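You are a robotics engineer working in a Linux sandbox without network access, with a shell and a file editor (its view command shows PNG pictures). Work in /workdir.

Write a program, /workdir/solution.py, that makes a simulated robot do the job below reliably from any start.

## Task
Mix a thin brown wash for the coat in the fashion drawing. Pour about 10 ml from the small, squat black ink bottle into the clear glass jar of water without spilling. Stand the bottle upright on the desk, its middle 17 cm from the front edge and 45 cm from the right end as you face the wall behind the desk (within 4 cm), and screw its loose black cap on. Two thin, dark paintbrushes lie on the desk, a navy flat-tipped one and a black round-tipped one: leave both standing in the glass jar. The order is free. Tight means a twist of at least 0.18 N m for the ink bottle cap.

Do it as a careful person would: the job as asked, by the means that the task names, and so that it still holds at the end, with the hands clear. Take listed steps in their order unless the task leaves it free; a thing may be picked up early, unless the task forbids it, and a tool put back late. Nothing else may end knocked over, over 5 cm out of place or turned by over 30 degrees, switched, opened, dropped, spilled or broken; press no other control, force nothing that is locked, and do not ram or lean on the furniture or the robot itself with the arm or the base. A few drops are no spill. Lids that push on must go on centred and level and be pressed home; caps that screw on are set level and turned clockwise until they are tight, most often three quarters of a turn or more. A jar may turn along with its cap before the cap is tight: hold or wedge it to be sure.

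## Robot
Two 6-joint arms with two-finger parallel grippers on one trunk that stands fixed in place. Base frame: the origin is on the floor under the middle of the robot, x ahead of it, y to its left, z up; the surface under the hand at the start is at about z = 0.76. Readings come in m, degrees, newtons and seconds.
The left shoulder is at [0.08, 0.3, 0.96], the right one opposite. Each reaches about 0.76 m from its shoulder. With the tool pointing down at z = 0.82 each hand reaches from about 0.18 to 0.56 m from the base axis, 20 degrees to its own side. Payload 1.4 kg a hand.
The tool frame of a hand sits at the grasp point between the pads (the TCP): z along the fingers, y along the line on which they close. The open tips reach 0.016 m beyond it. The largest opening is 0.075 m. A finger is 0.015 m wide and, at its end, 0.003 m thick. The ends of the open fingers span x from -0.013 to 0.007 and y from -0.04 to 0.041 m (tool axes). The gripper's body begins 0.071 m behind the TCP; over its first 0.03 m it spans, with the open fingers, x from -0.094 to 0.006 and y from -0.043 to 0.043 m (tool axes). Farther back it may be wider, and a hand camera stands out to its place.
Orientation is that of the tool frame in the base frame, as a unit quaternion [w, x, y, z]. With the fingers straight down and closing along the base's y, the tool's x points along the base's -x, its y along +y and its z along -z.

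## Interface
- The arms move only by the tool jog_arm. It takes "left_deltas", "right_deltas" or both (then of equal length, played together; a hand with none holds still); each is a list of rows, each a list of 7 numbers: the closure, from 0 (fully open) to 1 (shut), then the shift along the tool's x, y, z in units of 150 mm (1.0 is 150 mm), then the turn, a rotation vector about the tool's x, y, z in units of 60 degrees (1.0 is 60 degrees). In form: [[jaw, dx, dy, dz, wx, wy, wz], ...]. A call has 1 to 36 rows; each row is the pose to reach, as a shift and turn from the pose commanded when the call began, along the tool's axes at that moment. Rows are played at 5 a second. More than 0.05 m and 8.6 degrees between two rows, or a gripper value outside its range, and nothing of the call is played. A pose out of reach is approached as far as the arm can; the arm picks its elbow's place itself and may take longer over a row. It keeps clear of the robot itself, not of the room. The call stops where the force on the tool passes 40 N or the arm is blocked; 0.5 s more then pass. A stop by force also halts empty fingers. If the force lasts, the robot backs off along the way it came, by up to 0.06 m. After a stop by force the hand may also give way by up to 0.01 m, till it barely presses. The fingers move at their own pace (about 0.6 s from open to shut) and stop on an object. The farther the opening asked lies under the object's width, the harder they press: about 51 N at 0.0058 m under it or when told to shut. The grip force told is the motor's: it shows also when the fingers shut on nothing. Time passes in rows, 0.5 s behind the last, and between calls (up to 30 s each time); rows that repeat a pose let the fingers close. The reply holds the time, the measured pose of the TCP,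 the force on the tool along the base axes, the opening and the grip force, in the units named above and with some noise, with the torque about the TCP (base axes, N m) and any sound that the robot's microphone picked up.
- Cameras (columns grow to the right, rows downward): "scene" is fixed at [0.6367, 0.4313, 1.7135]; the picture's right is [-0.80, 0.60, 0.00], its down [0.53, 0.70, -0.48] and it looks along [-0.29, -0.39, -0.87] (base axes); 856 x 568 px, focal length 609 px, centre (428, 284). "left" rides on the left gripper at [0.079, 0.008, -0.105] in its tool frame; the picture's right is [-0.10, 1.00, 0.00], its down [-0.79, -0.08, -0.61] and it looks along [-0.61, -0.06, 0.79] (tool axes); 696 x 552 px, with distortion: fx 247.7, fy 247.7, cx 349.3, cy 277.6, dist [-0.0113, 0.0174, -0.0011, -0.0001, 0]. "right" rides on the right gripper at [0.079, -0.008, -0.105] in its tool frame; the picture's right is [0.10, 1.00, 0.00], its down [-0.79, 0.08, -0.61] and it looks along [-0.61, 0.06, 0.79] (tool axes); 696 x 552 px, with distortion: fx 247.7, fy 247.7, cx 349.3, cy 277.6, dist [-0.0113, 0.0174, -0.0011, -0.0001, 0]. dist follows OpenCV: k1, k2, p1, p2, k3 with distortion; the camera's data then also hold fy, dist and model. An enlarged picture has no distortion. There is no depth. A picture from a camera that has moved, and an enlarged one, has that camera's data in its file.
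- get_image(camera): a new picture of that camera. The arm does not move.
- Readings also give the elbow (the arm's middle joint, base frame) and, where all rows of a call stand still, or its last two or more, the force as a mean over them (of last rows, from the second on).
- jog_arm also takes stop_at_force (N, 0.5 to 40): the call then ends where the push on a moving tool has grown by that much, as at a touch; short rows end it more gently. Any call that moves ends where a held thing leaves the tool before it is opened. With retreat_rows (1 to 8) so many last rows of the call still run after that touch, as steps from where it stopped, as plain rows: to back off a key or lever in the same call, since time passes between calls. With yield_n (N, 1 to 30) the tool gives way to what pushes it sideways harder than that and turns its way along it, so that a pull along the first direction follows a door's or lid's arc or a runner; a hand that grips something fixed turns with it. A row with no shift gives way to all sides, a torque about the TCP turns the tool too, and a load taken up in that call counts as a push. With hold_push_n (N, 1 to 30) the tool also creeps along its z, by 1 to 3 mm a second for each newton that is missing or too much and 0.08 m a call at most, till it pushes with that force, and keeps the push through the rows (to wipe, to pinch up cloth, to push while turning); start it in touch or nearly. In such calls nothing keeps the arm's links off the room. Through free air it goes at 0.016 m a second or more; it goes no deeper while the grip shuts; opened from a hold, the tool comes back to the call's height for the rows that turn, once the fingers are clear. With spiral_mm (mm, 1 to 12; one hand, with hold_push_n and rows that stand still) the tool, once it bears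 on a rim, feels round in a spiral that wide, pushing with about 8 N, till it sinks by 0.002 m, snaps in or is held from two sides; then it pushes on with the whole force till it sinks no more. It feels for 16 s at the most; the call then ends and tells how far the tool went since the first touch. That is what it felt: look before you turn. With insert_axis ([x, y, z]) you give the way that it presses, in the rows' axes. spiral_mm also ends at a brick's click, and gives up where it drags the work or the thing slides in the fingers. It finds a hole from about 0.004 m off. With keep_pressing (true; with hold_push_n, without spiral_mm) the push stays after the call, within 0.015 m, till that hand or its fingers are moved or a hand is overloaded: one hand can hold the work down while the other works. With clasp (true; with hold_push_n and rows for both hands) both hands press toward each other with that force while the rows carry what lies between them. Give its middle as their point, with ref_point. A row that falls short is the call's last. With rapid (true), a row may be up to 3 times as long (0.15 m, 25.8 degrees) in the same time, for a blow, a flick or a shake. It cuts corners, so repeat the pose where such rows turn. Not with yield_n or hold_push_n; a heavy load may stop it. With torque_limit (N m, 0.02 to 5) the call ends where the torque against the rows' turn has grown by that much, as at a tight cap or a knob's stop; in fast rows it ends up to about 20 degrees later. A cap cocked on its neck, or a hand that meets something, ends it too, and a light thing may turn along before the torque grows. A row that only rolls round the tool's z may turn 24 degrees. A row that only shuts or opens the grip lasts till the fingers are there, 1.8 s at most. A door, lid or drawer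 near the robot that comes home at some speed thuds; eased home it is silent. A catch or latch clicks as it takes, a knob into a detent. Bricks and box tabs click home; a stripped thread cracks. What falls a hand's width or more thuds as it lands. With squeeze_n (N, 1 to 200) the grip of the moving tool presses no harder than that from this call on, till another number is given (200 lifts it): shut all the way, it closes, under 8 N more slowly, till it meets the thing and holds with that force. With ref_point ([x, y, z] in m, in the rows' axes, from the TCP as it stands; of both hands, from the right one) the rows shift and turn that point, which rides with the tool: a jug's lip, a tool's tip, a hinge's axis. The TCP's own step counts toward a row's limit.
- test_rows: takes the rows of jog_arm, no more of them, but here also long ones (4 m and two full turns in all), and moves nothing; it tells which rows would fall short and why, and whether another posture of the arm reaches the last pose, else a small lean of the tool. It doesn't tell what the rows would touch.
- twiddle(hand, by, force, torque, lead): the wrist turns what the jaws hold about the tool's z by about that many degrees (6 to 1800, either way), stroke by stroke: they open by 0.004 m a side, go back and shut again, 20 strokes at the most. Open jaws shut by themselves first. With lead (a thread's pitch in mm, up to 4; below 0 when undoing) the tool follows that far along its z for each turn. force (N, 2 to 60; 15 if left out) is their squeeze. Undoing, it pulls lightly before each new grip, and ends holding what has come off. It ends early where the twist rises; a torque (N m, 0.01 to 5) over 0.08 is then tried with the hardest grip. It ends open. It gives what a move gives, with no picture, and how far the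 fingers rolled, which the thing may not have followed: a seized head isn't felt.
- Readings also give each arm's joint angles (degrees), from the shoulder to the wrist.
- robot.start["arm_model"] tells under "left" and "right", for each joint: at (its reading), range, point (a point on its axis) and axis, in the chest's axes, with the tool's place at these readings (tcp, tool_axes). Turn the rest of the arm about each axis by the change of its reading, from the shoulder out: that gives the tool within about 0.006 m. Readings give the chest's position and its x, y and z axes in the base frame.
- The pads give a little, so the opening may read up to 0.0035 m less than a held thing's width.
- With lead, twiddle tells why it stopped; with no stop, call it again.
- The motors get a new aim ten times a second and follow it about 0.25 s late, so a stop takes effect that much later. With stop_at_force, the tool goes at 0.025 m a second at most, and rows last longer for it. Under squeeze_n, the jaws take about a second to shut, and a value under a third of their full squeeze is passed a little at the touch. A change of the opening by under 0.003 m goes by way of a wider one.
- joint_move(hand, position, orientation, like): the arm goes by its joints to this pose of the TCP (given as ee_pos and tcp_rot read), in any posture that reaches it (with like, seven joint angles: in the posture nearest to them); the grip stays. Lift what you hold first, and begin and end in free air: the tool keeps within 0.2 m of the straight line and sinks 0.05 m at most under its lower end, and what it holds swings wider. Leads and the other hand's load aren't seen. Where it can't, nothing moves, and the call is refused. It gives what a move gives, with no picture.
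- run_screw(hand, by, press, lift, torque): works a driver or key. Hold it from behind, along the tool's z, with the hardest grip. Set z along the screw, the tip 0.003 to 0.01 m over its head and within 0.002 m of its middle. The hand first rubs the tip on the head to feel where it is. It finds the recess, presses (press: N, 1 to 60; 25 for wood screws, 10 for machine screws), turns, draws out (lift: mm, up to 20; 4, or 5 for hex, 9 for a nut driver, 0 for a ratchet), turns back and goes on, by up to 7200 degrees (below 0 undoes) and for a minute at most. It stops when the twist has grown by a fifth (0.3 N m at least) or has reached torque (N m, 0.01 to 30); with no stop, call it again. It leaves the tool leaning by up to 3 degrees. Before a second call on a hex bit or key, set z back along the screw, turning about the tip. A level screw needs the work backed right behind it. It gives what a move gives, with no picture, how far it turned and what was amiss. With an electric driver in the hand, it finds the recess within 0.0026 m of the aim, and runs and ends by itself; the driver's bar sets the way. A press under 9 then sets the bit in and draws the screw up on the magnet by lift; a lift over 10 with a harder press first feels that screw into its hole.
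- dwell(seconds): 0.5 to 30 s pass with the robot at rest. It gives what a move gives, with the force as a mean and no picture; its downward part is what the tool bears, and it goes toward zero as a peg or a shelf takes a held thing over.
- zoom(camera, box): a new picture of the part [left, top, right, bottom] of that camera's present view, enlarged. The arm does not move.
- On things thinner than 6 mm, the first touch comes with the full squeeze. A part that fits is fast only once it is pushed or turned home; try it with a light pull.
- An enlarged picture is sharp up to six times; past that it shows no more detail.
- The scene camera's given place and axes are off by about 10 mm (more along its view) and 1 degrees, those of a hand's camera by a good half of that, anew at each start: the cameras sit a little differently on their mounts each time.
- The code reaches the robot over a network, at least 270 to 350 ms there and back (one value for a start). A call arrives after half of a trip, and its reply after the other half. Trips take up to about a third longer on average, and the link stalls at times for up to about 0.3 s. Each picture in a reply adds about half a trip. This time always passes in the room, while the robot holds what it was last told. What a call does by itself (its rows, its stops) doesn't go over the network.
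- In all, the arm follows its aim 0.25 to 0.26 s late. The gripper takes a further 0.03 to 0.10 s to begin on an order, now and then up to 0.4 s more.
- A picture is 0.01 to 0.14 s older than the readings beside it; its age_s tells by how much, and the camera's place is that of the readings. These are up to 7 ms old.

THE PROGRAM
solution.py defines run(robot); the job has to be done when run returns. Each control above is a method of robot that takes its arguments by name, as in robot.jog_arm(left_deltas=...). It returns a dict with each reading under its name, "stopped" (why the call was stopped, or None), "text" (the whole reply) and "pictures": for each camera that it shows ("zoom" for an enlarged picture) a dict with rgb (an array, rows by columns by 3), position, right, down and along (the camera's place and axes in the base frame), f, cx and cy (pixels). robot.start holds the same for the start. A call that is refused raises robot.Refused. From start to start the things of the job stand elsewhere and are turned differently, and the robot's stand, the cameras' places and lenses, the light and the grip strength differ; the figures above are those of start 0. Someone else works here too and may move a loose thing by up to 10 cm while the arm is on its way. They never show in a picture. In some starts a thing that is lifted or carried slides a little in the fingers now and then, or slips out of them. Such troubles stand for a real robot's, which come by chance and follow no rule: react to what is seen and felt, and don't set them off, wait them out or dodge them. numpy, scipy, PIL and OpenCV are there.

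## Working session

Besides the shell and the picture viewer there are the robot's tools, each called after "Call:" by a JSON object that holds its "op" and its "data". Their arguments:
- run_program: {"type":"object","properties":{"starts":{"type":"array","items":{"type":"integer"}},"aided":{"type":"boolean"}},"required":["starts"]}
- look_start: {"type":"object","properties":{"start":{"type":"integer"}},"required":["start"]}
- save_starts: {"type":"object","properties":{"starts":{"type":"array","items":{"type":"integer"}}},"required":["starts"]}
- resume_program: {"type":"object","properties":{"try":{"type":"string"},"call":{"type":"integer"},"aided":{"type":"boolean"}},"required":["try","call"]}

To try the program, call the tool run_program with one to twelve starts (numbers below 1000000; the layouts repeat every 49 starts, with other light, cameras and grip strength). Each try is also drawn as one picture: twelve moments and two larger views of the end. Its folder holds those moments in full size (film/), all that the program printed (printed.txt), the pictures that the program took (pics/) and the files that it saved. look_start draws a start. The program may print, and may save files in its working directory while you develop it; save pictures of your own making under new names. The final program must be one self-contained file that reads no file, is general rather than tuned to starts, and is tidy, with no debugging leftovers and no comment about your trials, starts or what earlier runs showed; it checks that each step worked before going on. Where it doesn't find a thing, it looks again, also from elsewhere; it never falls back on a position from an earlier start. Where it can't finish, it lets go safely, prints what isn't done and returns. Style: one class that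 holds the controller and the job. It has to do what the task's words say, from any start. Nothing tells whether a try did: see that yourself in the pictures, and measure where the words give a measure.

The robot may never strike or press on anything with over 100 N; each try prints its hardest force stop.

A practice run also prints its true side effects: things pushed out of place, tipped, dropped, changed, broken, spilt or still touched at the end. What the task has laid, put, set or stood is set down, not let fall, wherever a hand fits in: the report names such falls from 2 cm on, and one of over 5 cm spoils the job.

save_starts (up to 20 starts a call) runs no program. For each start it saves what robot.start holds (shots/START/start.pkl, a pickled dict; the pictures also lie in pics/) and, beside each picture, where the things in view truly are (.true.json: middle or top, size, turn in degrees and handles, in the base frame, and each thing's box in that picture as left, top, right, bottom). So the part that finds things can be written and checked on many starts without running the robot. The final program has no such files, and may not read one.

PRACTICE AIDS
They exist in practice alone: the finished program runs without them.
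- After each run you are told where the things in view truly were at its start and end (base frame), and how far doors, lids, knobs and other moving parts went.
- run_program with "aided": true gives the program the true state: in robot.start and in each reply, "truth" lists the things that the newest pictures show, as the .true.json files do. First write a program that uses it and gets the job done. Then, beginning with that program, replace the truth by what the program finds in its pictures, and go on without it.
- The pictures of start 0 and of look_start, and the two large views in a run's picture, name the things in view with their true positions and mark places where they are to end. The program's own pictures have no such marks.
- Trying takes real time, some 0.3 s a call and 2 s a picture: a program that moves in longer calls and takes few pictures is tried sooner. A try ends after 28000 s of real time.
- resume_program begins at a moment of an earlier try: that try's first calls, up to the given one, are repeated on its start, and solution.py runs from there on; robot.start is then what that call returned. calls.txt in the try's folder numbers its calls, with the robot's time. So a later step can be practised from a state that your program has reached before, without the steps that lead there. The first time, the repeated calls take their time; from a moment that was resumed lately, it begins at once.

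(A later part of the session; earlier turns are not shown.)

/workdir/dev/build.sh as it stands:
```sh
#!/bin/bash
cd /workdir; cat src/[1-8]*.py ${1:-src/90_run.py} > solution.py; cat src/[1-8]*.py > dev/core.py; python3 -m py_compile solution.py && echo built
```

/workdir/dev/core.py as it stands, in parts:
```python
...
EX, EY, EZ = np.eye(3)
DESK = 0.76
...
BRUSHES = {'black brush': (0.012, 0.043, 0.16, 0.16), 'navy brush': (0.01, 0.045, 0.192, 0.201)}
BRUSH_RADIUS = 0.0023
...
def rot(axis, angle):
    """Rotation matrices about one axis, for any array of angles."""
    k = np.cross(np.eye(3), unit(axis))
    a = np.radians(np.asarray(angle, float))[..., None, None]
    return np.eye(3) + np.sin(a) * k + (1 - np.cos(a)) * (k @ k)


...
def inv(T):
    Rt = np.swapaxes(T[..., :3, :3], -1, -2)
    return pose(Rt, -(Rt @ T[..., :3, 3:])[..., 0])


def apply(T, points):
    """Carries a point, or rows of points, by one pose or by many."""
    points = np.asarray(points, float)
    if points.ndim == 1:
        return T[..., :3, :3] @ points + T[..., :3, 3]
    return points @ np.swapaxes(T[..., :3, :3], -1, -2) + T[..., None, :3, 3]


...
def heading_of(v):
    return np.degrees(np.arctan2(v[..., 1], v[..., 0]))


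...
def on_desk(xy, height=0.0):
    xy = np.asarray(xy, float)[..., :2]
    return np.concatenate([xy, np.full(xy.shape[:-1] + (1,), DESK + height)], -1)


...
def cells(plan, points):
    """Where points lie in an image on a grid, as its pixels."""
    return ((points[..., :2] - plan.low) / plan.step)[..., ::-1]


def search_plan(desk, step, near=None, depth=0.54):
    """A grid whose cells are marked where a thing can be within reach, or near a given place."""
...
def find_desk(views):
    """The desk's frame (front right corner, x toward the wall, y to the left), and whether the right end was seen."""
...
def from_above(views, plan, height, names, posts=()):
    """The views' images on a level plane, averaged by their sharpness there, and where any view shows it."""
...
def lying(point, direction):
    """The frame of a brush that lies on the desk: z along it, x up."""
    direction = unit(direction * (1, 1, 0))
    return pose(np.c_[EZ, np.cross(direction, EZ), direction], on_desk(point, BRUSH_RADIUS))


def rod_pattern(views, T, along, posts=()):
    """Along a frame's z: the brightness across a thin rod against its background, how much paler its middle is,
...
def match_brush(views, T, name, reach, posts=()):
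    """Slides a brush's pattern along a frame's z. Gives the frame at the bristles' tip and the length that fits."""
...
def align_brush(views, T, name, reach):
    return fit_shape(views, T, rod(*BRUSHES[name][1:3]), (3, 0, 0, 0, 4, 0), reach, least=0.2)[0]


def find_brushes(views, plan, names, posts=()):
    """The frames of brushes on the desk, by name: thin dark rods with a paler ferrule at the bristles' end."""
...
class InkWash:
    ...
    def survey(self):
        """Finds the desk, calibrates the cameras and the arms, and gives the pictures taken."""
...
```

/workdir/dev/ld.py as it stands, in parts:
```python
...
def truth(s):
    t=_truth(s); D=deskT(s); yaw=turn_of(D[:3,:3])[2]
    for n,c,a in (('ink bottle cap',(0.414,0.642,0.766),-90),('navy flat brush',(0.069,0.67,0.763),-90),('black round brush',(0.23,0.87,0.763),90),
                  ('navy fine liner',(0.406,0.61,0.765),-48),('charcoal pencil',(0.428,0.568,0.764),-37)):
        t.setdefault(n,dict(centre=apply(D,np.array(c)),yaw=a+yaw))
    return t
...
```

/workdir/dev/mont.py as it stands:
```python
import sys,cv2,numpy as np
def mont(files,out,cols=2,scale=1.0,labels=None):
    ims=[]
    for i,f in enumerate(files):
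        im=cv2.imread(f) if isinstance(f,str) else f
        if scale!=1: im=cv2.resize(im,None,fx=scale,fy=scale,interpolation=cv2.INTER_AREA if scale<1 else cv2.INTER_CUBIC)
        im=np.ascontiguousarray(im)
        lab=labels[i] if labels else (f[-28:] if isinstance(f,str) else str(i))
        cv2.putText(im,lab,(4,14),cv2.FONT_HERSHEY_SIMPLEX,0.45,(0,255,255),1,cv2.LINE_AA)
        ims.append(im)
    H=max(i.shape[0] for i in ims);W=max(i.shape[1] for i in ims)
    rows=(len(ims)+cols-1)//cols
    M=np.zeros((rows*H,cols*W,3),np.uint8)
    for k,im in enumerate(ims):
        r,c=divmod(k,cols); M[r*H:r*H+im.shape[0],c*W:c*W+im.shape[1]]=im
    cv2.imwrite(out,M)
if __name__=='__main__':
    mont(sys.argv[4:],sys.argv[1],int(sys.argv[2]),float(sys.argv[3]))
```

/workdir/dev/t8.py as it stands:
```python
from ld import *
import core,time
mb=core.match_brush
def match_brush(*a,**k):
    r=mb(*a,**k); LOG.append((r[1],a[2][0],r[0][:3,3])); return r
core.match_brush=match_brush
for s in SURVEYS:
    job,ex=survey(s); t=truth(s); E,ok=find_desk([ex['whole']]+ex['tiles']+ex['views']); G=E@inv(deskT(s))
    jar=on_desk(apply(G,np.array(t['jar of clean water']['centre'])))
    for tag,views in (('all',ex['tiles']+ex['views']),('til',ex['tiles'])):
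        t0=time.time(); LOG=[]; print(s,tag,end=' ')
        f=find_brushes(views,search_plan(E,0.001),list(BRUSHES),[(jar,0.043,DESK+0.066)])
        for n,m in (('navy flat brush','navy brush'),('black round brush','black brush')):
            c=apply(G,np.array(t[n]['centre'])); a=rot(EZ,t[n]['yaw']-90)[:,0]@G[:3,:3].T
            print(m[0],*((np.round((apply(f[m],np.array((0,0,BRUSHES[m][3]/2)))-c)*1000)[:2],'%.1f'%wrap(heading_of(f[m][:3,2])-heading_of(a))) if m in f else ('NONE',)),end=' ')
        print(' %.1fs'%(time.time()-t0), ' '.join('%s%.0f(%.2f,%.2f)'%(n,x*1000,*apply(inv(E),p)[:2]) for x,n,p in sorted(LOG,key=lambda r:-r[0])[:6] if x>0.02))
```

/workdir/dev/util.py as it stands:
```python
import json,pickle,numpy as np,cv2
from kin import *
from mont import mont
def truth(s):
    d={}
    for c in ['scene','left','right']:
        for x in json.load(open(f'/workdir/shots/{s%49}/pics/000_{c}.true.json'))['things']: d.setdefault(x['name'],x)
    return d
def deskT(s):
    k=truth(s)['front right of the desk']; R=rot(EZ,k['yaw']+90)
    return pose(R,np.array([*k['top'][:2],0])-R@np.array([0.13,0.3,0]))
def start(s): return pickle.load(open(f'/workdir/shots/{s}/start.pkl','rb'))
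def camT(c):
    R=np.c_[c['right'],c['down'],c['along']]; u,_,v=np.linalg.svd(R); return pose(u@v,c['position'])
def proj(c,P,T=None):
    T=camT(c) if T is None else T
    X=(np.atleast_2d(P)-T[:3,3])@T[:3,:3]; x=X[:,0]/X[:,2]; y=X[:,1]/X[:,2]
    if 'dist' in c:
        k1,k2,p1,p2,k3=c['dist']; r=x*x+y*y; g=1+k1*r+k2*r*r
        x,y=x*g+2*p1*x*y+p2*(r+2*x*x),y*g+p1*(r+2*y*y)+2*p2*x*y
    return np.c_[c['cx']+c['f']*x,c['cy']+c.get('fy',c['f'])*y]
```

```bash
cd /workdir && cat dev/e2.py dev/e3.py dev/e4.py; for r in 008 009 010 011; do echo == $r; ls runs/${r}_start0 runs/${r}_start0/pics | tr '\n' ' '; cut -c1-200 runs/${r}_start0/printed.txt | tail -32; done
```

```text
def run(robot):
    job, ex = Dev.restore(robot, '/workdir/runs/007_start0/survey.pkl'); job.log = []
    off = np.array([0.0105, 0.0015, 0])
    bottle = np.array([0.444, -0.205, DESK]) + off; jar = np.array([0.431, 0.038, DESK]) + off
    job.floor = DESK + 0.015
    job.posts = dict(jar=(jar, 0.042, DESK + 0.11), bottle=(bottle, 0.024, DESK + 0.05))
    h = 'right'
    G = pose(leaning(heading_of(bottle - shoulder(h)), 0), bottle + 0.022 * EZ)
    job.travel(h, shifted(G, 0.07 * EZ)); job.settle(h, shifted(G, 0.07 * EZ))
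    save('a0', job.look(h))
    print('slide', job.slide(h, G, tolerance=0.001), (job.tcp(h) - G)[:3, 3] * 1000)
    save('a1', job.look(h, fix=False))
    print('grip', job.grip(h, 0, 25, rows=7), job.now[h + '_finger_force'])
    held = inv(job.tcp(h)) @ pose(p=bottle)
    del job.posts['bottle']
    job.slide(h, shifted(G, 0.15 * EZ))
    save('a2', job.look(h, fix=False))
    # the left camera watches from the side
    lip = jar + (0.108 + 0.025) * EZ
    head = heading_of(jar - shoulder(h))
    def pour_pose(tilt):
        R = leaning(head, tilt)
        return pose(R, lip + max(0, 70 - tilt) / 70 * 0.035 * EZ - R @ (0.011, 0, -0.026) - max(0, 40 - tilt) / 40 * 0.08 * rot(EZ, head)[:, 0])
    job.travel(h, pour_pose(0), level=True)
    best = None
    for hd in range(-90, 91, 10):
        for lean in (30, 45, 60):
            for roll in (0, 90, -90, 180):
                R = leaning(hd, lean) @ rot(EZ, roll); C = R @ job.mount('left')[:3, :3]
                if C[2, 2] < -0.6 or C[2, 2] > -0.2: continue
                T = pose(R, lip - 0.03 * EZ - 0.2 * C[:, 2] - R @ job.mount('left')[:3, 3])
                q = job.solve('left', T)
                if joint_room(q) > 5:
                    r = min(job.room('left', q, other=job.solve(h, pour_pose(t)))[0] for t in (0, 60, 110))
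                    s = min(r, 0.03) * 30 + abs(np.sin(np.radians(heading_of(C[:, 2]) - head)))
                    if r > 0.015 and (best is None or s > best[0]): best = (s, q, r)
    print(best)
    if best: job.travel('left', best[1])
    job.dump('prepour', jar=jar, head=head, lip=lip)
    last = 0
    for tilt in (30, 45, 55, 60, 65, 70, 75, 80, 85, 90, 95):
        path = job.solve(h, np.array([pour_pose(t) for t in np.linspace(last, tilt, 12)])); last = tilt
        st = job.follow(h, path, 0.4)
        job.call('dwell', seconds=1.0)
        T = job.tcp(h); 
        pts = jar + np.array([(0.045, 0.045, 0.03), (-0.045, -0.045, 0.03), (0, 0, 0.16)])
        r = job.call('get_image', camera=h)
        print(tilt, st, 'tilt', np.degrees(np.arccos(-T[2, 2])), 't', job.now['time_s'], tru(r, 'ink bottle', 'jar'))
        cv2.imwrite(f'r{tilt}.png', r['pictures'][h]['rgb'][..., ::-1])
        save(f'l{tilt}', job.zoom('left', job.tcp('left') @ job.mount('left'), pts, 116))
    job.follow(h, job.solve(h, np.array([pour_pose(t) for t in np.linspace(last, 0, 40)])), 1)
    print(job.now['text'])
    job.dump('poured')

def run(robot):
    job, ex = Dev.restore(robot, '/workdir/runs/009_start0/prepour.pkl'); job.log = []
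    jar, head = ex['jar'], ex['head']; h = 'right'
    def pour_pose(tilt):
        R = leaning(head, tilt); t = np.radians(tilt)
        lip = jar + (0.108 + 0.014 + 0.048 * max(np.cos(t), 0) + 0.012 * np.sin(t)) * EZ
        return pose(R, lip - R @ (0.011, 0, -0.026) - max(0, 40 - tilt) / 40 * 0.08 * rot(EZ, head)[:, 0])
    best = None
    for hd in range(-90, 91, 10):
        for lean in (15, 30, 45, 60, 75):
            for roll in (0, 45, -45, 90, -90, 180):
              for far in (0.2, 0.26):
                R = leaning(hd, lean) @ rot(EZ, roll); C = R @ job.mount('left')[:3, :3]
                if C[2, 2] < -0.6 or C[2, 2] > -0.1: continue
                T = pose(R, jar + 0.1 * EZ - far * C[:, 2] - R @ job.mount('left')[:3, 3])
                q = job.solve('left', T)
                if joint_room(q) > 5:
                    r = min(job.room('left', q, other=job.solve(h, pour_pose(t)))[0] for t in (30, 60, 90))
                    s = min(r, 0.03) * 30 + abs(np.sin(np.radians(heading_of(C[:, 2]) - head)))
                    if r > 0.015 and (best is None or s > best[0]): best = (s, q, r)
    print(best)
    if best: job.travel('left', best[1])
    job.dump('prepour', jar=jar, head=head)
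    last = 0
    for tilt in (30, 45, 55, 60, 65, 70, 75, 80, 85, 90, 95):
        path = job.solve(h, np.array([pour_pose(t) for t in np.linspace(last, tilt, 12)])); last = tilt
        st = job.follow(h, path, 0.4)
        job.call('dwell', seconds=1.0)
        T = job.tcp(h); 
        pts = jar + np.array([(0.045, 0.045, 0.03), (-0.045, -0.045, 0.03), (0, 0, 0.18)])
        r = job.call('get_image', camera=h)
        print(tilt, st, 'tilt', np.degrees(np.arccos(-T[2, 2])), 't', job.now['time_s'], tru(r, 'ink bottle')[0])
        cv2.imwrite(f'r{tilt}.png', r['pictures'][h]['rgb'][..., ::-1])
        save(f'l{tilt}', job.zoom('left', job.tcp('left') @ job.mount('left'), pts, 116) or job.zoom('scene', job.scene, pts, 140))
    job.follow(h, job.solve(h, np.array([pour_pose(t) for t in np.linspace(last, 0, 40)])), 1)
    print(job.now['text'][-300:])
    job.dump('poured')

def run(robot):
    job, ex = Dev.restore(robot, '/workdir/runs/009_start0/prepour.pkl'); job.log = []
    jar, head = ex['jar'], ex['head']; h = 'right'
    def pour_pose(tilt):
        R = leaning(head, tilt); t = np.radians(tilt)
        lip = jar + (0.108 + 0.016 + 0.048 * max(np.cos(t), 0) + 0.012 * np.sin(t)) * EZ
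        return pose(R, lip - R @ (0.011, 0, -0.026) - max(0, 40 - tilt) / 40 * 0.08 * rot(EZ, head)[:, 0])
    n = 30000; rg = np.random.default_rng(1)
    az = rg.uniform(-180, 180, n); far = rg.uniform(0.17, 0.3, n)
    cam = jar + far[:, None] * rot(EZ, az)[:, :, 0] + rg.uniform(0.062, 0.085, n)[:, None] * EZ
    R = leaning(rg.uniform(-120, 60, n), rg.uniform(40, 100, n)) @ rot(EZ, rg.uniform(-70, 70, n))
    M = job.mount('left'); T = pose(R, cam - R @ M[:3, 3]); C = R @ M[:3, :3]
    d = unit(np.einsum('nij,ni->nj', C, jar + 0.06 * EZ - cam))
    q = job.solve('left', T)
    ok = (joint_room(q) > 4) & (np.abs(d[:, 0]) < 0.6) & (d[:, 1] < -0.3) & (d[:, 2] > 0.7)
    q, az, far = q[ok], az[ok], far[ok]
    r = np.min([job.room('left', q, other=job.solve(h, pour_pose(t))) for t in (30, 90)], 0)
    s = np.minimum(r, 0.02) * 100 + np.abs(np.sin(np.radians(az - head))) - far
    k = np.argmax(s); print(ok.sum(), q[k], r[k], az[k], far[k])
    job.travel('left', q[k])
    job.send('left', [job.joints('left')] * 2)
    a = np.radians(np.arange(0, 360, 30))
    pts = np.r_[jar + np.c_[0.045 * np.cos(a), 0.045 * np.sin(a), a * 0], jar + np.c_[0.045 * np.cos(a), 0.045 * np.sin(a), a * 0 + 0.11]]
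    out = []
    def shot(name):
        v = job.zoom('left', job.tcp('left') @ job.mount('left'), pts, 116); save('l' + name, v)
        w = job.zoom('scene', job.scene, pts, 140); save('s' + name, w)
        out.append((name, np.degrees(np.arccos(-job.tcp(h)[2, 2])), job.now['time_s'], v, w))
        print(name, out[-1][1:3])
    last = 0
    for tilt in (70, 76, 78, 80, 82, 84, 86, 88, 90, 92):
        path = job.solve(h, np.array([pour_pose(t) for t in np.linspace(last, tilt, 30)])); last = tilt
        st = job.follow(h, path, 0.4)
        job.call('dwell', seconds=4.0)
        shot(str(tilt))
    job.call('dwell', seconds=20.0); shot('92b')
    job.follow(h, job.solve(h, np.array([pour_pose(t) for t in np.linspace(last, 0, 40)])), 1)
    for k in range(3):
        job.call('dwell', seconds=10.0); shot(f'end{k}')
    job.dump('poured', out=out, jar=jar)
== 008
runs/008_start0: a0.png a1.png a2.png calls.txt film film.png pics printed.txt solution.py  runs/008_start0/pics: 083_right.json 083_right.png 093_right.json 093_right.png 097_right.json 097_right.png 098_scene.json 098_scene.png slide None [ 1.043 -0.065  0.295]
grip 0.0445 25.8
[{'name': 'ink bottle', 'centre': [0.441, -0.206, 0.928], 'size': [0.046, 0.045, 0.048], 'yaw': -119.0, 'tilt': 1, 'foot_top_z': [0.903, 0.952]}, {'name': 'jar of clean water', 'centre': [0.431, 0.038
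Traceback (most recent call last):
  File "solution.py", line 954, in run
    job.travel(h, pour_pose(0), level=True)
    ~~~~~~~~~~^^^^^^^^^^^^^^^^^^^^^^^^^^^^^
  File "solution.py", line 669, in travel
    raise RuntimeError(f'the {hand} hand finds no free way')
RuntimeError: the right hand finds no free way
== 009
runs/009_start0: a0.png a1.png a2.png calls.txt film film.png pics prepour.pkl printed.txt r30.png solution.py  runs/009_start0/pics: 085_right.json 085_right.png 088_right.json 088_right.png 092_right.json 092_right.png 098_right.json 098_right.png slide None [-0.582 -0.077 -0.706]
grip 0.0445 25.2
None
DUMP prepour after call 71 t 160.3
30 None tilt 28.525185136338397 t 167.3 [{'name': 'ink bottle', 'centre': [0.43, 0.038, 0.894], 'size': [0.046, 0.045, 0.048], 'yaw': -88.0, 'tilt': 29, 'foot_top_z': [0.857, 0.93]}, {'name': 'jar of 
Traceback (most recent call last):
  File "solution.py", line 979, in run
    save(f'l{tilt}', job.zoom('left', job.tcp('left') @ job.mount('left'), pts, 116))
    ~~~~^^^^^^^^^^^^^^^^^^^^^^^^^^^^^^^^^^^^^^^^^^^^^^^^^^^^^^^^^^^^^^^^^^^^^^^^^^^^^
  File "solution.py", line 923, in save
    cv2.imwrite(name + '.png', np.ascontiguousarray(view.rgb[..., ::-1]))
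                                                    ^^^^^^^^
AttributeError: 'NoneType' object has no attribute 'rgb'
== 010
runs/010_start0: calls.txt film film.png l30.png l45.png l55.png l60.png l65.png l70.png l75.png l80.png l85.png l90.png l95.png pics poured.pkl prepour.pkl printed.txt r30.png r45.png r55.png r60.png r65.png r70.png r75.png r80.png r85.png r90.png r95.png solution.py  runs/010_start0/pics: 100_right.json 100_right.png 101_zoom.json 101_zoom.png 105_right.json 105_right.png 106_zoom.json 106_zoom.png 109_right.json 109_right.png 110_zoom.json 110_zoom.png 114_right.json 114_right.png 115_zoom.json 115_zoom.png 118_right.json 118_right.png 119_zoom.json 119_zoom.png 123_right.json 123_right.png 124_zoom.json 124_zoom.png 127_right.json 127_right.png 128_zoom.json 128_zoom.png 132_right.json 132_right.png 133_zoom.json 133_zoom.png 136_right.json 136_right.png 137_zoom.json 137_zoom.png 140_right.json 140_right.png 141_zoom.json 141_zoom.png 145_right.json 145_right.png 146_zoom.json 146_zoom.png (np.float64(1.8999237035690255), array([ -3.484,  23.842, 113.524,  39.84 ,  58.982,  -6.79 ]), np.float64(0.03659735467243631))
DUMP prepour after call 72 t 168.8
30 None tilt 28.807372658302842 t 174.9 {'name': 'ink bottle', 'centre': [0.431, 0.039, 0.912], 'size': [0.046, 0.045, 0.048], 'yaw': -88.0, 'tilt': 29, 'foot_top_z': [0.875, 0.948]}
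45 None tilt 43.76316102071319 t 180.9 {'name': 'ink bottle', 'centre': [0.448, 0.053, 0.915], 'size': [0.046, 0.045, 0.048], 'yaw': -82.0, 'tilt': 44, 'foot_top_z': [0.875, 0.954]}
55 None tilt 53.778163403656215 t 186.5 {'name': 'ink bottle', 'centre': [0.449, 0.053, 0.913], 'size': [0.046, 0.045, 0.048], 'yaw': -77.0, 'tilt': 54, 'foot_top_z': [0.873, 0.953]}
60 None tilt 58.59609284333775 t 191.6 {'name': 'ink bottle', 'centre': [0.449, 0.053, 0.912], 'size': [0.046, 0.045, 0.048], 'yaw': -74.0, 'tilt': 59, 'foot_top_z': [0.873, 0.952]}
65 None tilt 63.55107157701266 t 196.7 {'name': 'ink bottle', 'centre': [0.448, 0.052, 0.911], 'size': [0.046, 0.045, 0.048], 'yaw': -71.0, 'tilt': 64, 'foot_top_z': [0.872, 0.95]}
70 None tilt 68.24078859706424 t 201.8 {'name': 'ink bottle', 'centre': [0.449, 0.051, 0.91], 'size': [0.046, 0.045, 0.048], 'yaw': -68.0, 'tilt': 69, 'foot_top_z': [0.872, 0.949]}
75 None tilt 73.61325519448229 t 207.0 {'name': 'ink bottle', 'centre': [0.449, 0.052, 0.909], 'size': [0.046, 0.045, 0.048], 'yaw': -63.0, 'tilt': 74, 'foot_top_z': [0.872, 0.947]}
80 None tilt 78.31637753676775 t 212.1 {'name': 'ink bottle', 'centre': [0.448, 0.051, 0.907], 'size': [0.046, 0.045, 0.048], 'yaw': -59.0, 'tilt': 79, 'foot_top_z': [0.871, 0.943]}
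85 None tilt 83.37482474118926 t 217.3 {'name': 'ink bottle', 'centre': [0.448, 0.05, 0.905], 'size': [0.046, 0.045, 0.048], 'yaw': -54.0, 'tilt': 84, 'foot_top_z': [0.871, 0.939]}
90 None tilt 88.50094009399744 t 222.5 {'name': 'ink bottle', 'centre': [0.447, 0.05, 0.902], 'size': [0.046, 0.045, 0.048], 'yaw': -50.0, 'tilt': 89, 'foot_top_z': [0.87, 0.935]}
95 None tilt 93.67523432854163 t 227.8 {'name': 'ink bottle', 'centre': [0.446, 0.05, 0.905], 'size': [0.046, 0.045, 0.048], 'yaw': -45.0, 'tilt': 94, 'foot_top_z': [0.871, 0.939]}
ght_finger_force: 24.5
right_joint angles: [41.8, 54.5, 0.0, 41.9, 86.5, 90.6, -0.1]
right_elbow: [0.2351, -0.1432, 1.1129]
right joints allow a turn about the tool's z of: [120.0, -120.0]
chest position: [0.0001, 0.0001, 0.9598]
chest axes: [[1.0, 0.0, -0.0001], [0.0, 1.0, 0.0], [0.0001, 0.0, 1.0]]
DUMP poured after call 117 t 234.7
== 011
runs/011_start0: calls.txt film film.png l70.png l76.png l78.png l80.png l82.png l84.png l86.png l88.png l90.png l92.png l92b.png lend0.png lend1.png lend2.png pics poured.pkl printed.txt s70.png s76.png s78.png s80.png s82.png s84.png s86.png s88.png s90.png s92.png s92b.png send0.png send1.png send2.png solution.py  runs/011_start0/pics: 104_zoom.json 104_zoom.png 105_zoom.json 105_zoom.png 109_zoom.json 109_zoom.png 110_zoom.json 110_zoom.png 113_zoom.json 113_zoom.png 114_zoom.json 114_zoom.png 118_zoom.json 118_zoom.png 119_zoom.json 119_zoom.png 123_zoom.json 123_zoom.png 124_zoom.json 124_zoom.png 127_zoom.json 127_zoom.png 128_zoom.json 128_zoom.png 132_zoom.json 132_zoom.png 133_zoom.json 133_zoom.png 136_zoom.json 136_zoom.png 137_zoom.json 137_zoom.png 141_zoom.json 141_zoom.png 142_zoom.json 142_zoom.png 145_zoom.json 145_zoom.png 146_zoom.json 146_zoom.png 149_zoom.json 149_zoom.png 150_zoom.json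 150_zoom.png 154_zoom.json 154_zoom.png 155_zoom.json 155_zoom.png 157_zoom.json 157_zoom.png 158_zoom.json 158_zoom.png 161_zoom.json 161_zoom.png 162_zoom.json 162_zoom.png 782 [ -4.786  32.739 149.028 -78.675  47.753 -49.705] 0.026729669370603715 136.34824496946885 0.18996404763798092
70 (np.float64(68.33557863946734), 182.4)
76 (np.float64(74.5239143656425), 190.6)
78 (np.float64(76.63437597652286), 198.3)
80 (np.float64(78.57852450396385), 206.1)
82 (np.float64(80.4687042880693), 213.9)
84 (np.float64(82.52164190165902), 221.7)
86 (np.float64(84.66741748490269), 229.5)
88 (np.float64(86.72242767661456), 237.4)
90 (np.float64(88.67962384741024), 245.1)
92 (np.float64(90.26645586813491), 252.9)
92b (np.float64(90.13037500967987), 275.0)
end0 (np.float64(0.157897580307175), 292.5)
end1 (np.float64(0.15931241236674898), 304.5)
end2 (np.float64(0.1502170606460644), 316.6)
DUMP poured after call 127 t 316.6
```

```bash
cd /workdir && R=runs/011_start0; dev/py dev/mont.py view/a.png 4 0.55 $R/l70.png $R/l80.png $R/l92.png $R/lend2.png $R/s70.png $R/s80.png $R/s92.png $R/send2.png
```

```text
(no output)
```

View /workdir/view/a.png

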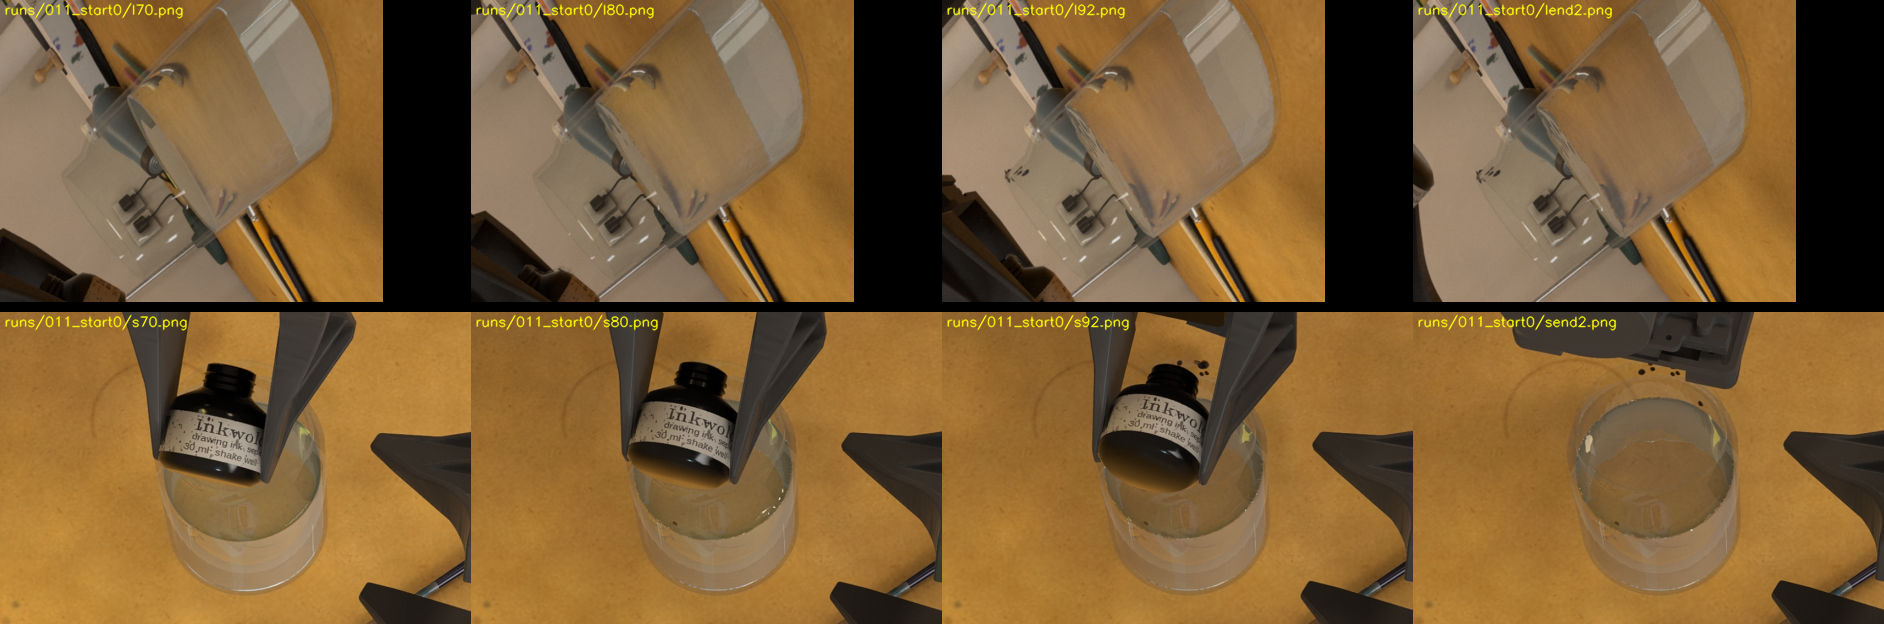

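```bash
cd /workdir && dev/build.sh && cat > dev/t17.py <<'EOF'
from ld import *
import core
for s in (15,2,47,19):
    job,ex=survey(s); views=ex['tiles']+ex['views']; t=truth(s); E,ok=find_desk([ex['whole']]+views); G=E@inv(deskT(s))
    for n,m in (('black round brush','black brush'),):
        c=apply(G,np.array(t[n]['centre'])); a=rot(EZ,t[n]['yaw']-90)[:,0]@G[:3,:3].T
        T=lying(c-a*0.08,a); T=align_brush(views,T,m,0.004)
        along=np.arange(-0.02,0.18,0.004)
        across,pale,known=rod_pattern(views,T,along)
        print(s,'core',np.round(across[:,2:-2].mean(1)*100).astype(int)); print(s,'pale',np.round(pale*100).astype(int)); print(s, 'side', np.round(across[:,[0,-1]].mean(1)*100).astype(int), known.sum())
        print(match_brush(views,T,m,0.03)[1])
EOF
OMP_NUM_THREADS=1 dev/py dev/t17.py; OMP_NUM_THREADS=1 dev/py dev/t8.py
```

```text
built
15 core [102 100  99 101  99  94  62  71  69  43  47  92  49  75  80  61  59  45  47  57  42  30  39  46  34  35  46  38  42  47  41  43  49  42  47  49  47  53  44  56  50  49  47  40 104  61  82  89  97
  95]
15 pale [ -1  -4  -3  -3  -2  -5  -5  22  40  48  51  58  49  64  64  60  62  49  52  54  54  48  45  43  44  44  45  45  49  54  54  54  53  53  59  59  59  62  52  50  50  52   4  -9 -17 -17 -22 -10 -13
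  -9]
15 side [101 100 100 101 100  98  94  90  91  92  94  91  85  91  94  92  93  94  95  97  94  96  96  94  95  94  96  99  94  94  94  94  97  99  98  94  93  94  93  99  95  98  97 100 141 144  87  94 103
  99] 50
0.12007181558470399
2 core [101 101  99 101 101 101  70  77  74  98  80  69  86  73  92  77 109  53  51  48  45  48  46  44  46  48  46  44  41  47  46  45  43  41  43  45  46  47  45  43  48  55  55  40  49  68  66  97 100
 109]
2 pale [ -2  -3  -3  -2  -2   1 -25   4  27  61  61  62  68  66  70  73  77  68  58  62  66  67  60  61  63  60  59  53  53  56  58  59  58  56  57  59  60  60  56  54  50  56  54  -1  -7 -10 -27 -17 -26
 -23]
2 side [100 100  99 100 102  99  95  93  91  92  88  93  92  93  94  91  90  90  93  91  91  93  94  92  96  95  87  90  91  87  89  91  92  89  91  91  91  90  89  89  88  89  94  93  86 136 106  97 101
 110] 50
0.15108090405025543
47 core [101  99 101 101  99  94  83  80  73  68  56  95  86 102 102  68  77  60  60  49  57  63  50  49  62  62  52  55  59  58  53  56  61  53  52  60  64  54  59  65  55  53  57  48  73  62  86  95 104
 108]
47 pale [ -1  -7  -2  -3  -3  -5   6  19  47  64  62  72  70  76  80  70  71  56  53  57  61  58  52  56  59  55  55  58  59  61  61  61  60  63  63  64  66  68  64  64  62  61   9  -1  -8 -13 -29 -31 -28
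 -24]
47 side [101 100 102 100 100  98  92  90  90  90  92  93  86  93  92  92  93  91  91  93  92  94  93  91  94  90  89  92  90  91  90  90  93  92  91  91  89  88  89  90  88  94  98  95 139 143  86  96 108
 105] 50
0.1391189900084483
19 core [ 98 102  99 101 103 104  41  33  29  57  49  35  55  57  69  40  68  26  37  30  27  46  30  30  40  32  34  33  38  30  32  37  24  36  29  27  28  28  32  25  32  29  28  24  28  21 117  93  93
  94]
19 pale [  -7   -2   -4   -1    1    2  -84 -113  -82   39   48   31   43   42   49   34   46   36   34   24   21   36   28   39   35   29   38   33   34   29   21   32   15   24   23   15   13   22   10
    4    8    0  -36  -50  -56  -43   -5   -9   -8   -6]
19 side [ 99 103  99 102 100 103  94  94  94  92  91  90  87  94  94  92  89  85  91  90  92  91  90  89  90  90  90  90  92  92  90  92  92  90  91  87  88  88  89  95  92  91  85  96 140 134 130 103 106
 107] 50
0.14450305065996133
0 all n NONE b [2. 0.] 0.4  6.0s b129(0.15,0.87) n102(0.15,0.87) b94(0.18,0.67)
0 til n NONE b [3. 0.] 0.3  1.8s b131(0.15,0.87) n109(0.15,0.87) b103(0.48,0.64)
9 all n [ 4. -2.] -0.0 b [7. 0.] 0.2  5.8s n209(0.17,0.67) b162(0.16,0.87) b135(0.17,0.67) n133(0.15,0.87) n109(0.53,0.94) b95(0.53,0.94)
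9 til n [ 4. -2.] 0.0 b [7. 0.] 0.6  1.7s n185(0.17,0.67) b161(0.16,0.86) n128(0.14,0.86) n116(0.54,0.94) b110(0.18,0.67) b100(0.53,0.94)
2 all n [-1.  0.] -0.1 b [4. 0.] 0.0  6.7s n208(0.17,0.67) b150(0.15,0.87) b132(0.17,0.67) n119(0.15,0.87)
2 til n [-0.  0.] -0.1 b [4. 0.] 0.0  1.6s n207(0.17,0.67) b158(0.14,0.67) b145(0.15,0.87) n122(0.15,0.87)
15 all n [-1. -2.] 0.1 b NONE  6.2s n186(0.17,0.67) b133(0.17,0.67)
15 til n [-3. -2.] 0.1 b NONE  1.4s n170(0.17,0.67) b163(0.16,0.67) n105(0.14,0.87)
19 all n [-0. -1.] 0.1 b [ 3. -1.] 0.7  6.3s n195(0.17,0.67) b131(0.17,0.67) b126(0.15,0.87) b55(0.35,0.56) b45(0.50,0.12)
19 til n NONE b [ 217. -322.] -119.9  1.6s b145(0.50,0.62) n114(0.50,0.64)
24 all n [ 1. -2.] 0.0 b [ 4. -2.] -0.1  6.7s n194(0.17,0.67) b150(0.15,0.87) b127(0.17,0.67) n121(0.14,0.87) b101(0.52,0.04) b37(0.45,0.60)
24 til n [ 1. -2.] -0.0 b [ 3. -2.] 0.9  2.0s n181(0.17,0.67) b135(0.15,0.87) b124(0.17,0.67) n105(0.54,0.94) b98(0.54,0.94) n30(0.35,0.09)
32 all n [-2. -5.] 0.1 b [ 0. -7.] 0.7  4.7s n202(0.17,0.66) b137(0.17,0.66) b134(0.16,0.86) n104(0.15,0.86)
32 til n [-3. -4.] -0.0 b [ 1. -7.] 0.5  0.8s n210(0.17,0.66) b134(0.17,0.66) b128(0.16,0.86) n128(-0.04,0.67) n120(0.15,0.86) b101(-0.04,0.67)
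35 all n [0. 0.] -0.1 b [4. 0.] 0.2  6.3s n208(0.17,0.67) b133(0.17,0.67) b123(0.15,0.87) n99(0.14,0.87)
35 til n [0. 0.] -0.1 b NONE  1.7s n185(0.17,0.67) b163(0.15,0.67) b21(0.33,0.08)
43 all n [ 2. -2.] 0.3 b [ 4. -1.] 0.5  6.0s n196(0.17,0.67) b153(0.15,0.87) b132(0.17,0.67) b115(-0.02,0.67) b33(0.48,0.63)
43 til n [ 4. -1.] 0.2 b [ 3. -1.] 0.8  2.0s b143(0.15,0.87) n123(0.17,0.67)
47 all n [-1. -0.] -0.0 b [ 2. -0.] 0.2  6.4s n207(0.17,0.67) b149(0.14,0.67) b140(0.15,0.87) b112(0.48,0.64) n110(0.15,0.87)
47 til n [ 8. -1.] -0.0 b [ 2. -0.] 0.2  1.8s n168(0.18,0.67) b158(0.16,0.67) b136(0.15,0.87) n107(0.15,0.87)
```

```bash
cd /workdir && cat > dev/t18.py <<'EOF'
from ld import *
import core
ims=[]
for s,n,m in ((15,'black round brush','black brush'),(0,'navy flat brush','navy brush'),(35,'black round brush','black brush')):
    job,ex=survey(s); views=ex['tiles']+ex['views']; t=truth(s); E,ok=find_desk([ex['whole']]+views); G=E@inv(deskT(s))
    if s==35: views=ex['tiles']
    jar=on_desk(apply(G,np.array(t['jar of clean water']['centre']))); posts=[(jar,0.043,DESK+0.066)]
    c=apply(G,np.array(t[n]['centre'])); a=rot(EZ,t[n]['yaw']-90)[:,0]@G[:3,:3].T
    mb=core.match_brush
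    def spy(views,T,name,reach,posts=()):
        r=mb(views,T,name,reach,posts); d=apply(inv(T),c)
        if abs(d[1])<0.01 and T[:3,2]@a>0.9 and name==m:
            print(s,name,d*1000,heading_of(T[:3,2])-heading_of(a),r[1], apply(inv(r[0]),c)*1000)
            across,pale,known=rod_pattern(views,T,np.arange(-0.02,0.22,0.004)+d[2]-BRUSHES[m][3]/2,posts)
            print(' core',np.round(across[:,2:-2].mean(1)*100).astype(int)); print(' pale',np.round(pale*100).astype(int)); print(' ',known*1)
        return r
    core.match_brush=spy
    plan=search_plan(E,0.001,depth=0.44)
    find_brushes(views,plan,list(BRUSHES),posts); core.match_brush=mb
    bright, known = from_above(views, plan, BRUSH_RADIUS, ('bright',), posts)
    bright = np.where(known, np.minimum(bright, 1), 0).astype(np.float32)
    beside = cv2.morphologyEx(bright, cv2.MORPH_CLOSE, cv2.getStructuringElement(cv2.MORPH_ELLIPSE, (11, 11)))
    thin = ((bright < 0.72 * beside) & (beside > 0.65) & known & plan.allowed).astype(np.uint8)
    j,i=cells(plan,c).astype(int)
    ims.append(cv2.resize(np.hstack([bright[i-120:i+120,j-60:j+60],thin[i-120:i+120,j-60:j+60]])*255,None,fx=2.5,fy=2.5))
cv2.imwrite('view/a.png',np.hstack(ims))
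EOF
OMP_NUM_THREADS=1 dev/py dev/t18.py
```

```text
15 black brush [  0.7    -2.072 100.754] 0.5628512371892936 0.0 [ 0.7   -2.072 77.754]
 core [102 100 100 101  99  93  61  66  64  43  50  85  46  69  73  62  58  42  45  54  41  27  37  43  31  32  45  36  39  45  40  42  46  42  47  48  47  54  45  57  53  48  49  40 107  64  81  88  96
  93  83  82 101 110 104 118 111 114 109 106]
 pale [  0  -4  -2  -3  -3  -4 -10  19  36  43  49  54  43  60  61  59  60  45  48  51  51  45  44  42  43  43  45  44  49  55  55  55  54  54  61  61  62  66  54  52  53  54   5  -8 -15 -14 -21 -10 -12
  -9  -7 -24 -10 -88 -85 -53 -36 -56 -45 -25]
  [1 1 1 1 1 1 1 1 1 1 1 1 1 1 1 1 1 1 1 1 1 1 1 1 1 1 1 1 1 1 1 1 1 1 1 1 1 1 1 1 1 1 1 1 1 1 1 1 1 1 1 1 1 1 1 1 1 1 1 1]
0 navy brush [  0.7    -0.019 114.873] -0.24581651000661964 0.0 [ 0.7   -0.019 99.873]
 core [102 101 102 101  98 109  94  77  78  79  80  79  80  86  66  70  77  54  54  54  55  53  55  58  67  66  64  66  72  71  64  67  69  70  74  74  66  69  65  66  62  59  63  70  62  57  69  46  44
  43  42  43  42  82 206 124 102 101 101 108]
 pale [-1 -1 -1 -2 -2 29 29 35 75 76 76 73 73 73 78 76 77 82 86 86 84 84 84 86 87 87 86 84 86 85 87 87 88 88 89 88 84 86 82 82 83 83 80 83 85 83 83 69 55 53 51 49 45 22 21 10  2 -2 -1  0]
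  [1 1 1 1 1 1 1 1 1 1 1 1 1 1 1 1 1 1 1 1 1 1 1 1 1 1 1 1 1 1 1 1 1 1 1 1 1 1 1 1 1 1 1 1 1 1 1 1 1 1 1 1 1 1 1 1 1 1 1 1]
35 black brush [ 0.7    0.143 85.033] 0.1472808086860539 0.0 [ 0.7    0.143 76.033]
 core [101 100  99 102 102 100  69  78  79 104  79  77  92  63  96  78 119  66  58  59  66  69  67  63  66  61  63  64  63  60  62  61  59  61  59  64  66  55  59  65  60  61  61  45  73  88  70  86  95
 103  99  91 118 125 112 113 102 112   0   0]
 pale [ -2  -3  -6  -2  -5  -1 -22  21  43  73  67  68  73  69  74  74  78  70  67  71  76  78  73  73  74  71  69  72  70  71  75  73  74  72  76  76  78  75  75  73  71  70  58  -2  -5 -14 -20   0 -11
 -10  -9  -7 -38 -66 -77 -73 -23 -57   0   0]
  [1 1 1 1 1 1 1 1 1 1 1 1 1 1 1 1 1 1 1 1 1 1 1 1 1 1 1 1 1 1 1 1 1 1 1 1 1 1 1 1 1 1 1 1 1 1 1 1 1 1 1 1 1 1 1 1 1 1 0 0][ WARN:0@24.593] global loadsave.cpp:1063 imwrite_ Unsupported depth image for selected encoder is fallbacked to CV_8U.
```

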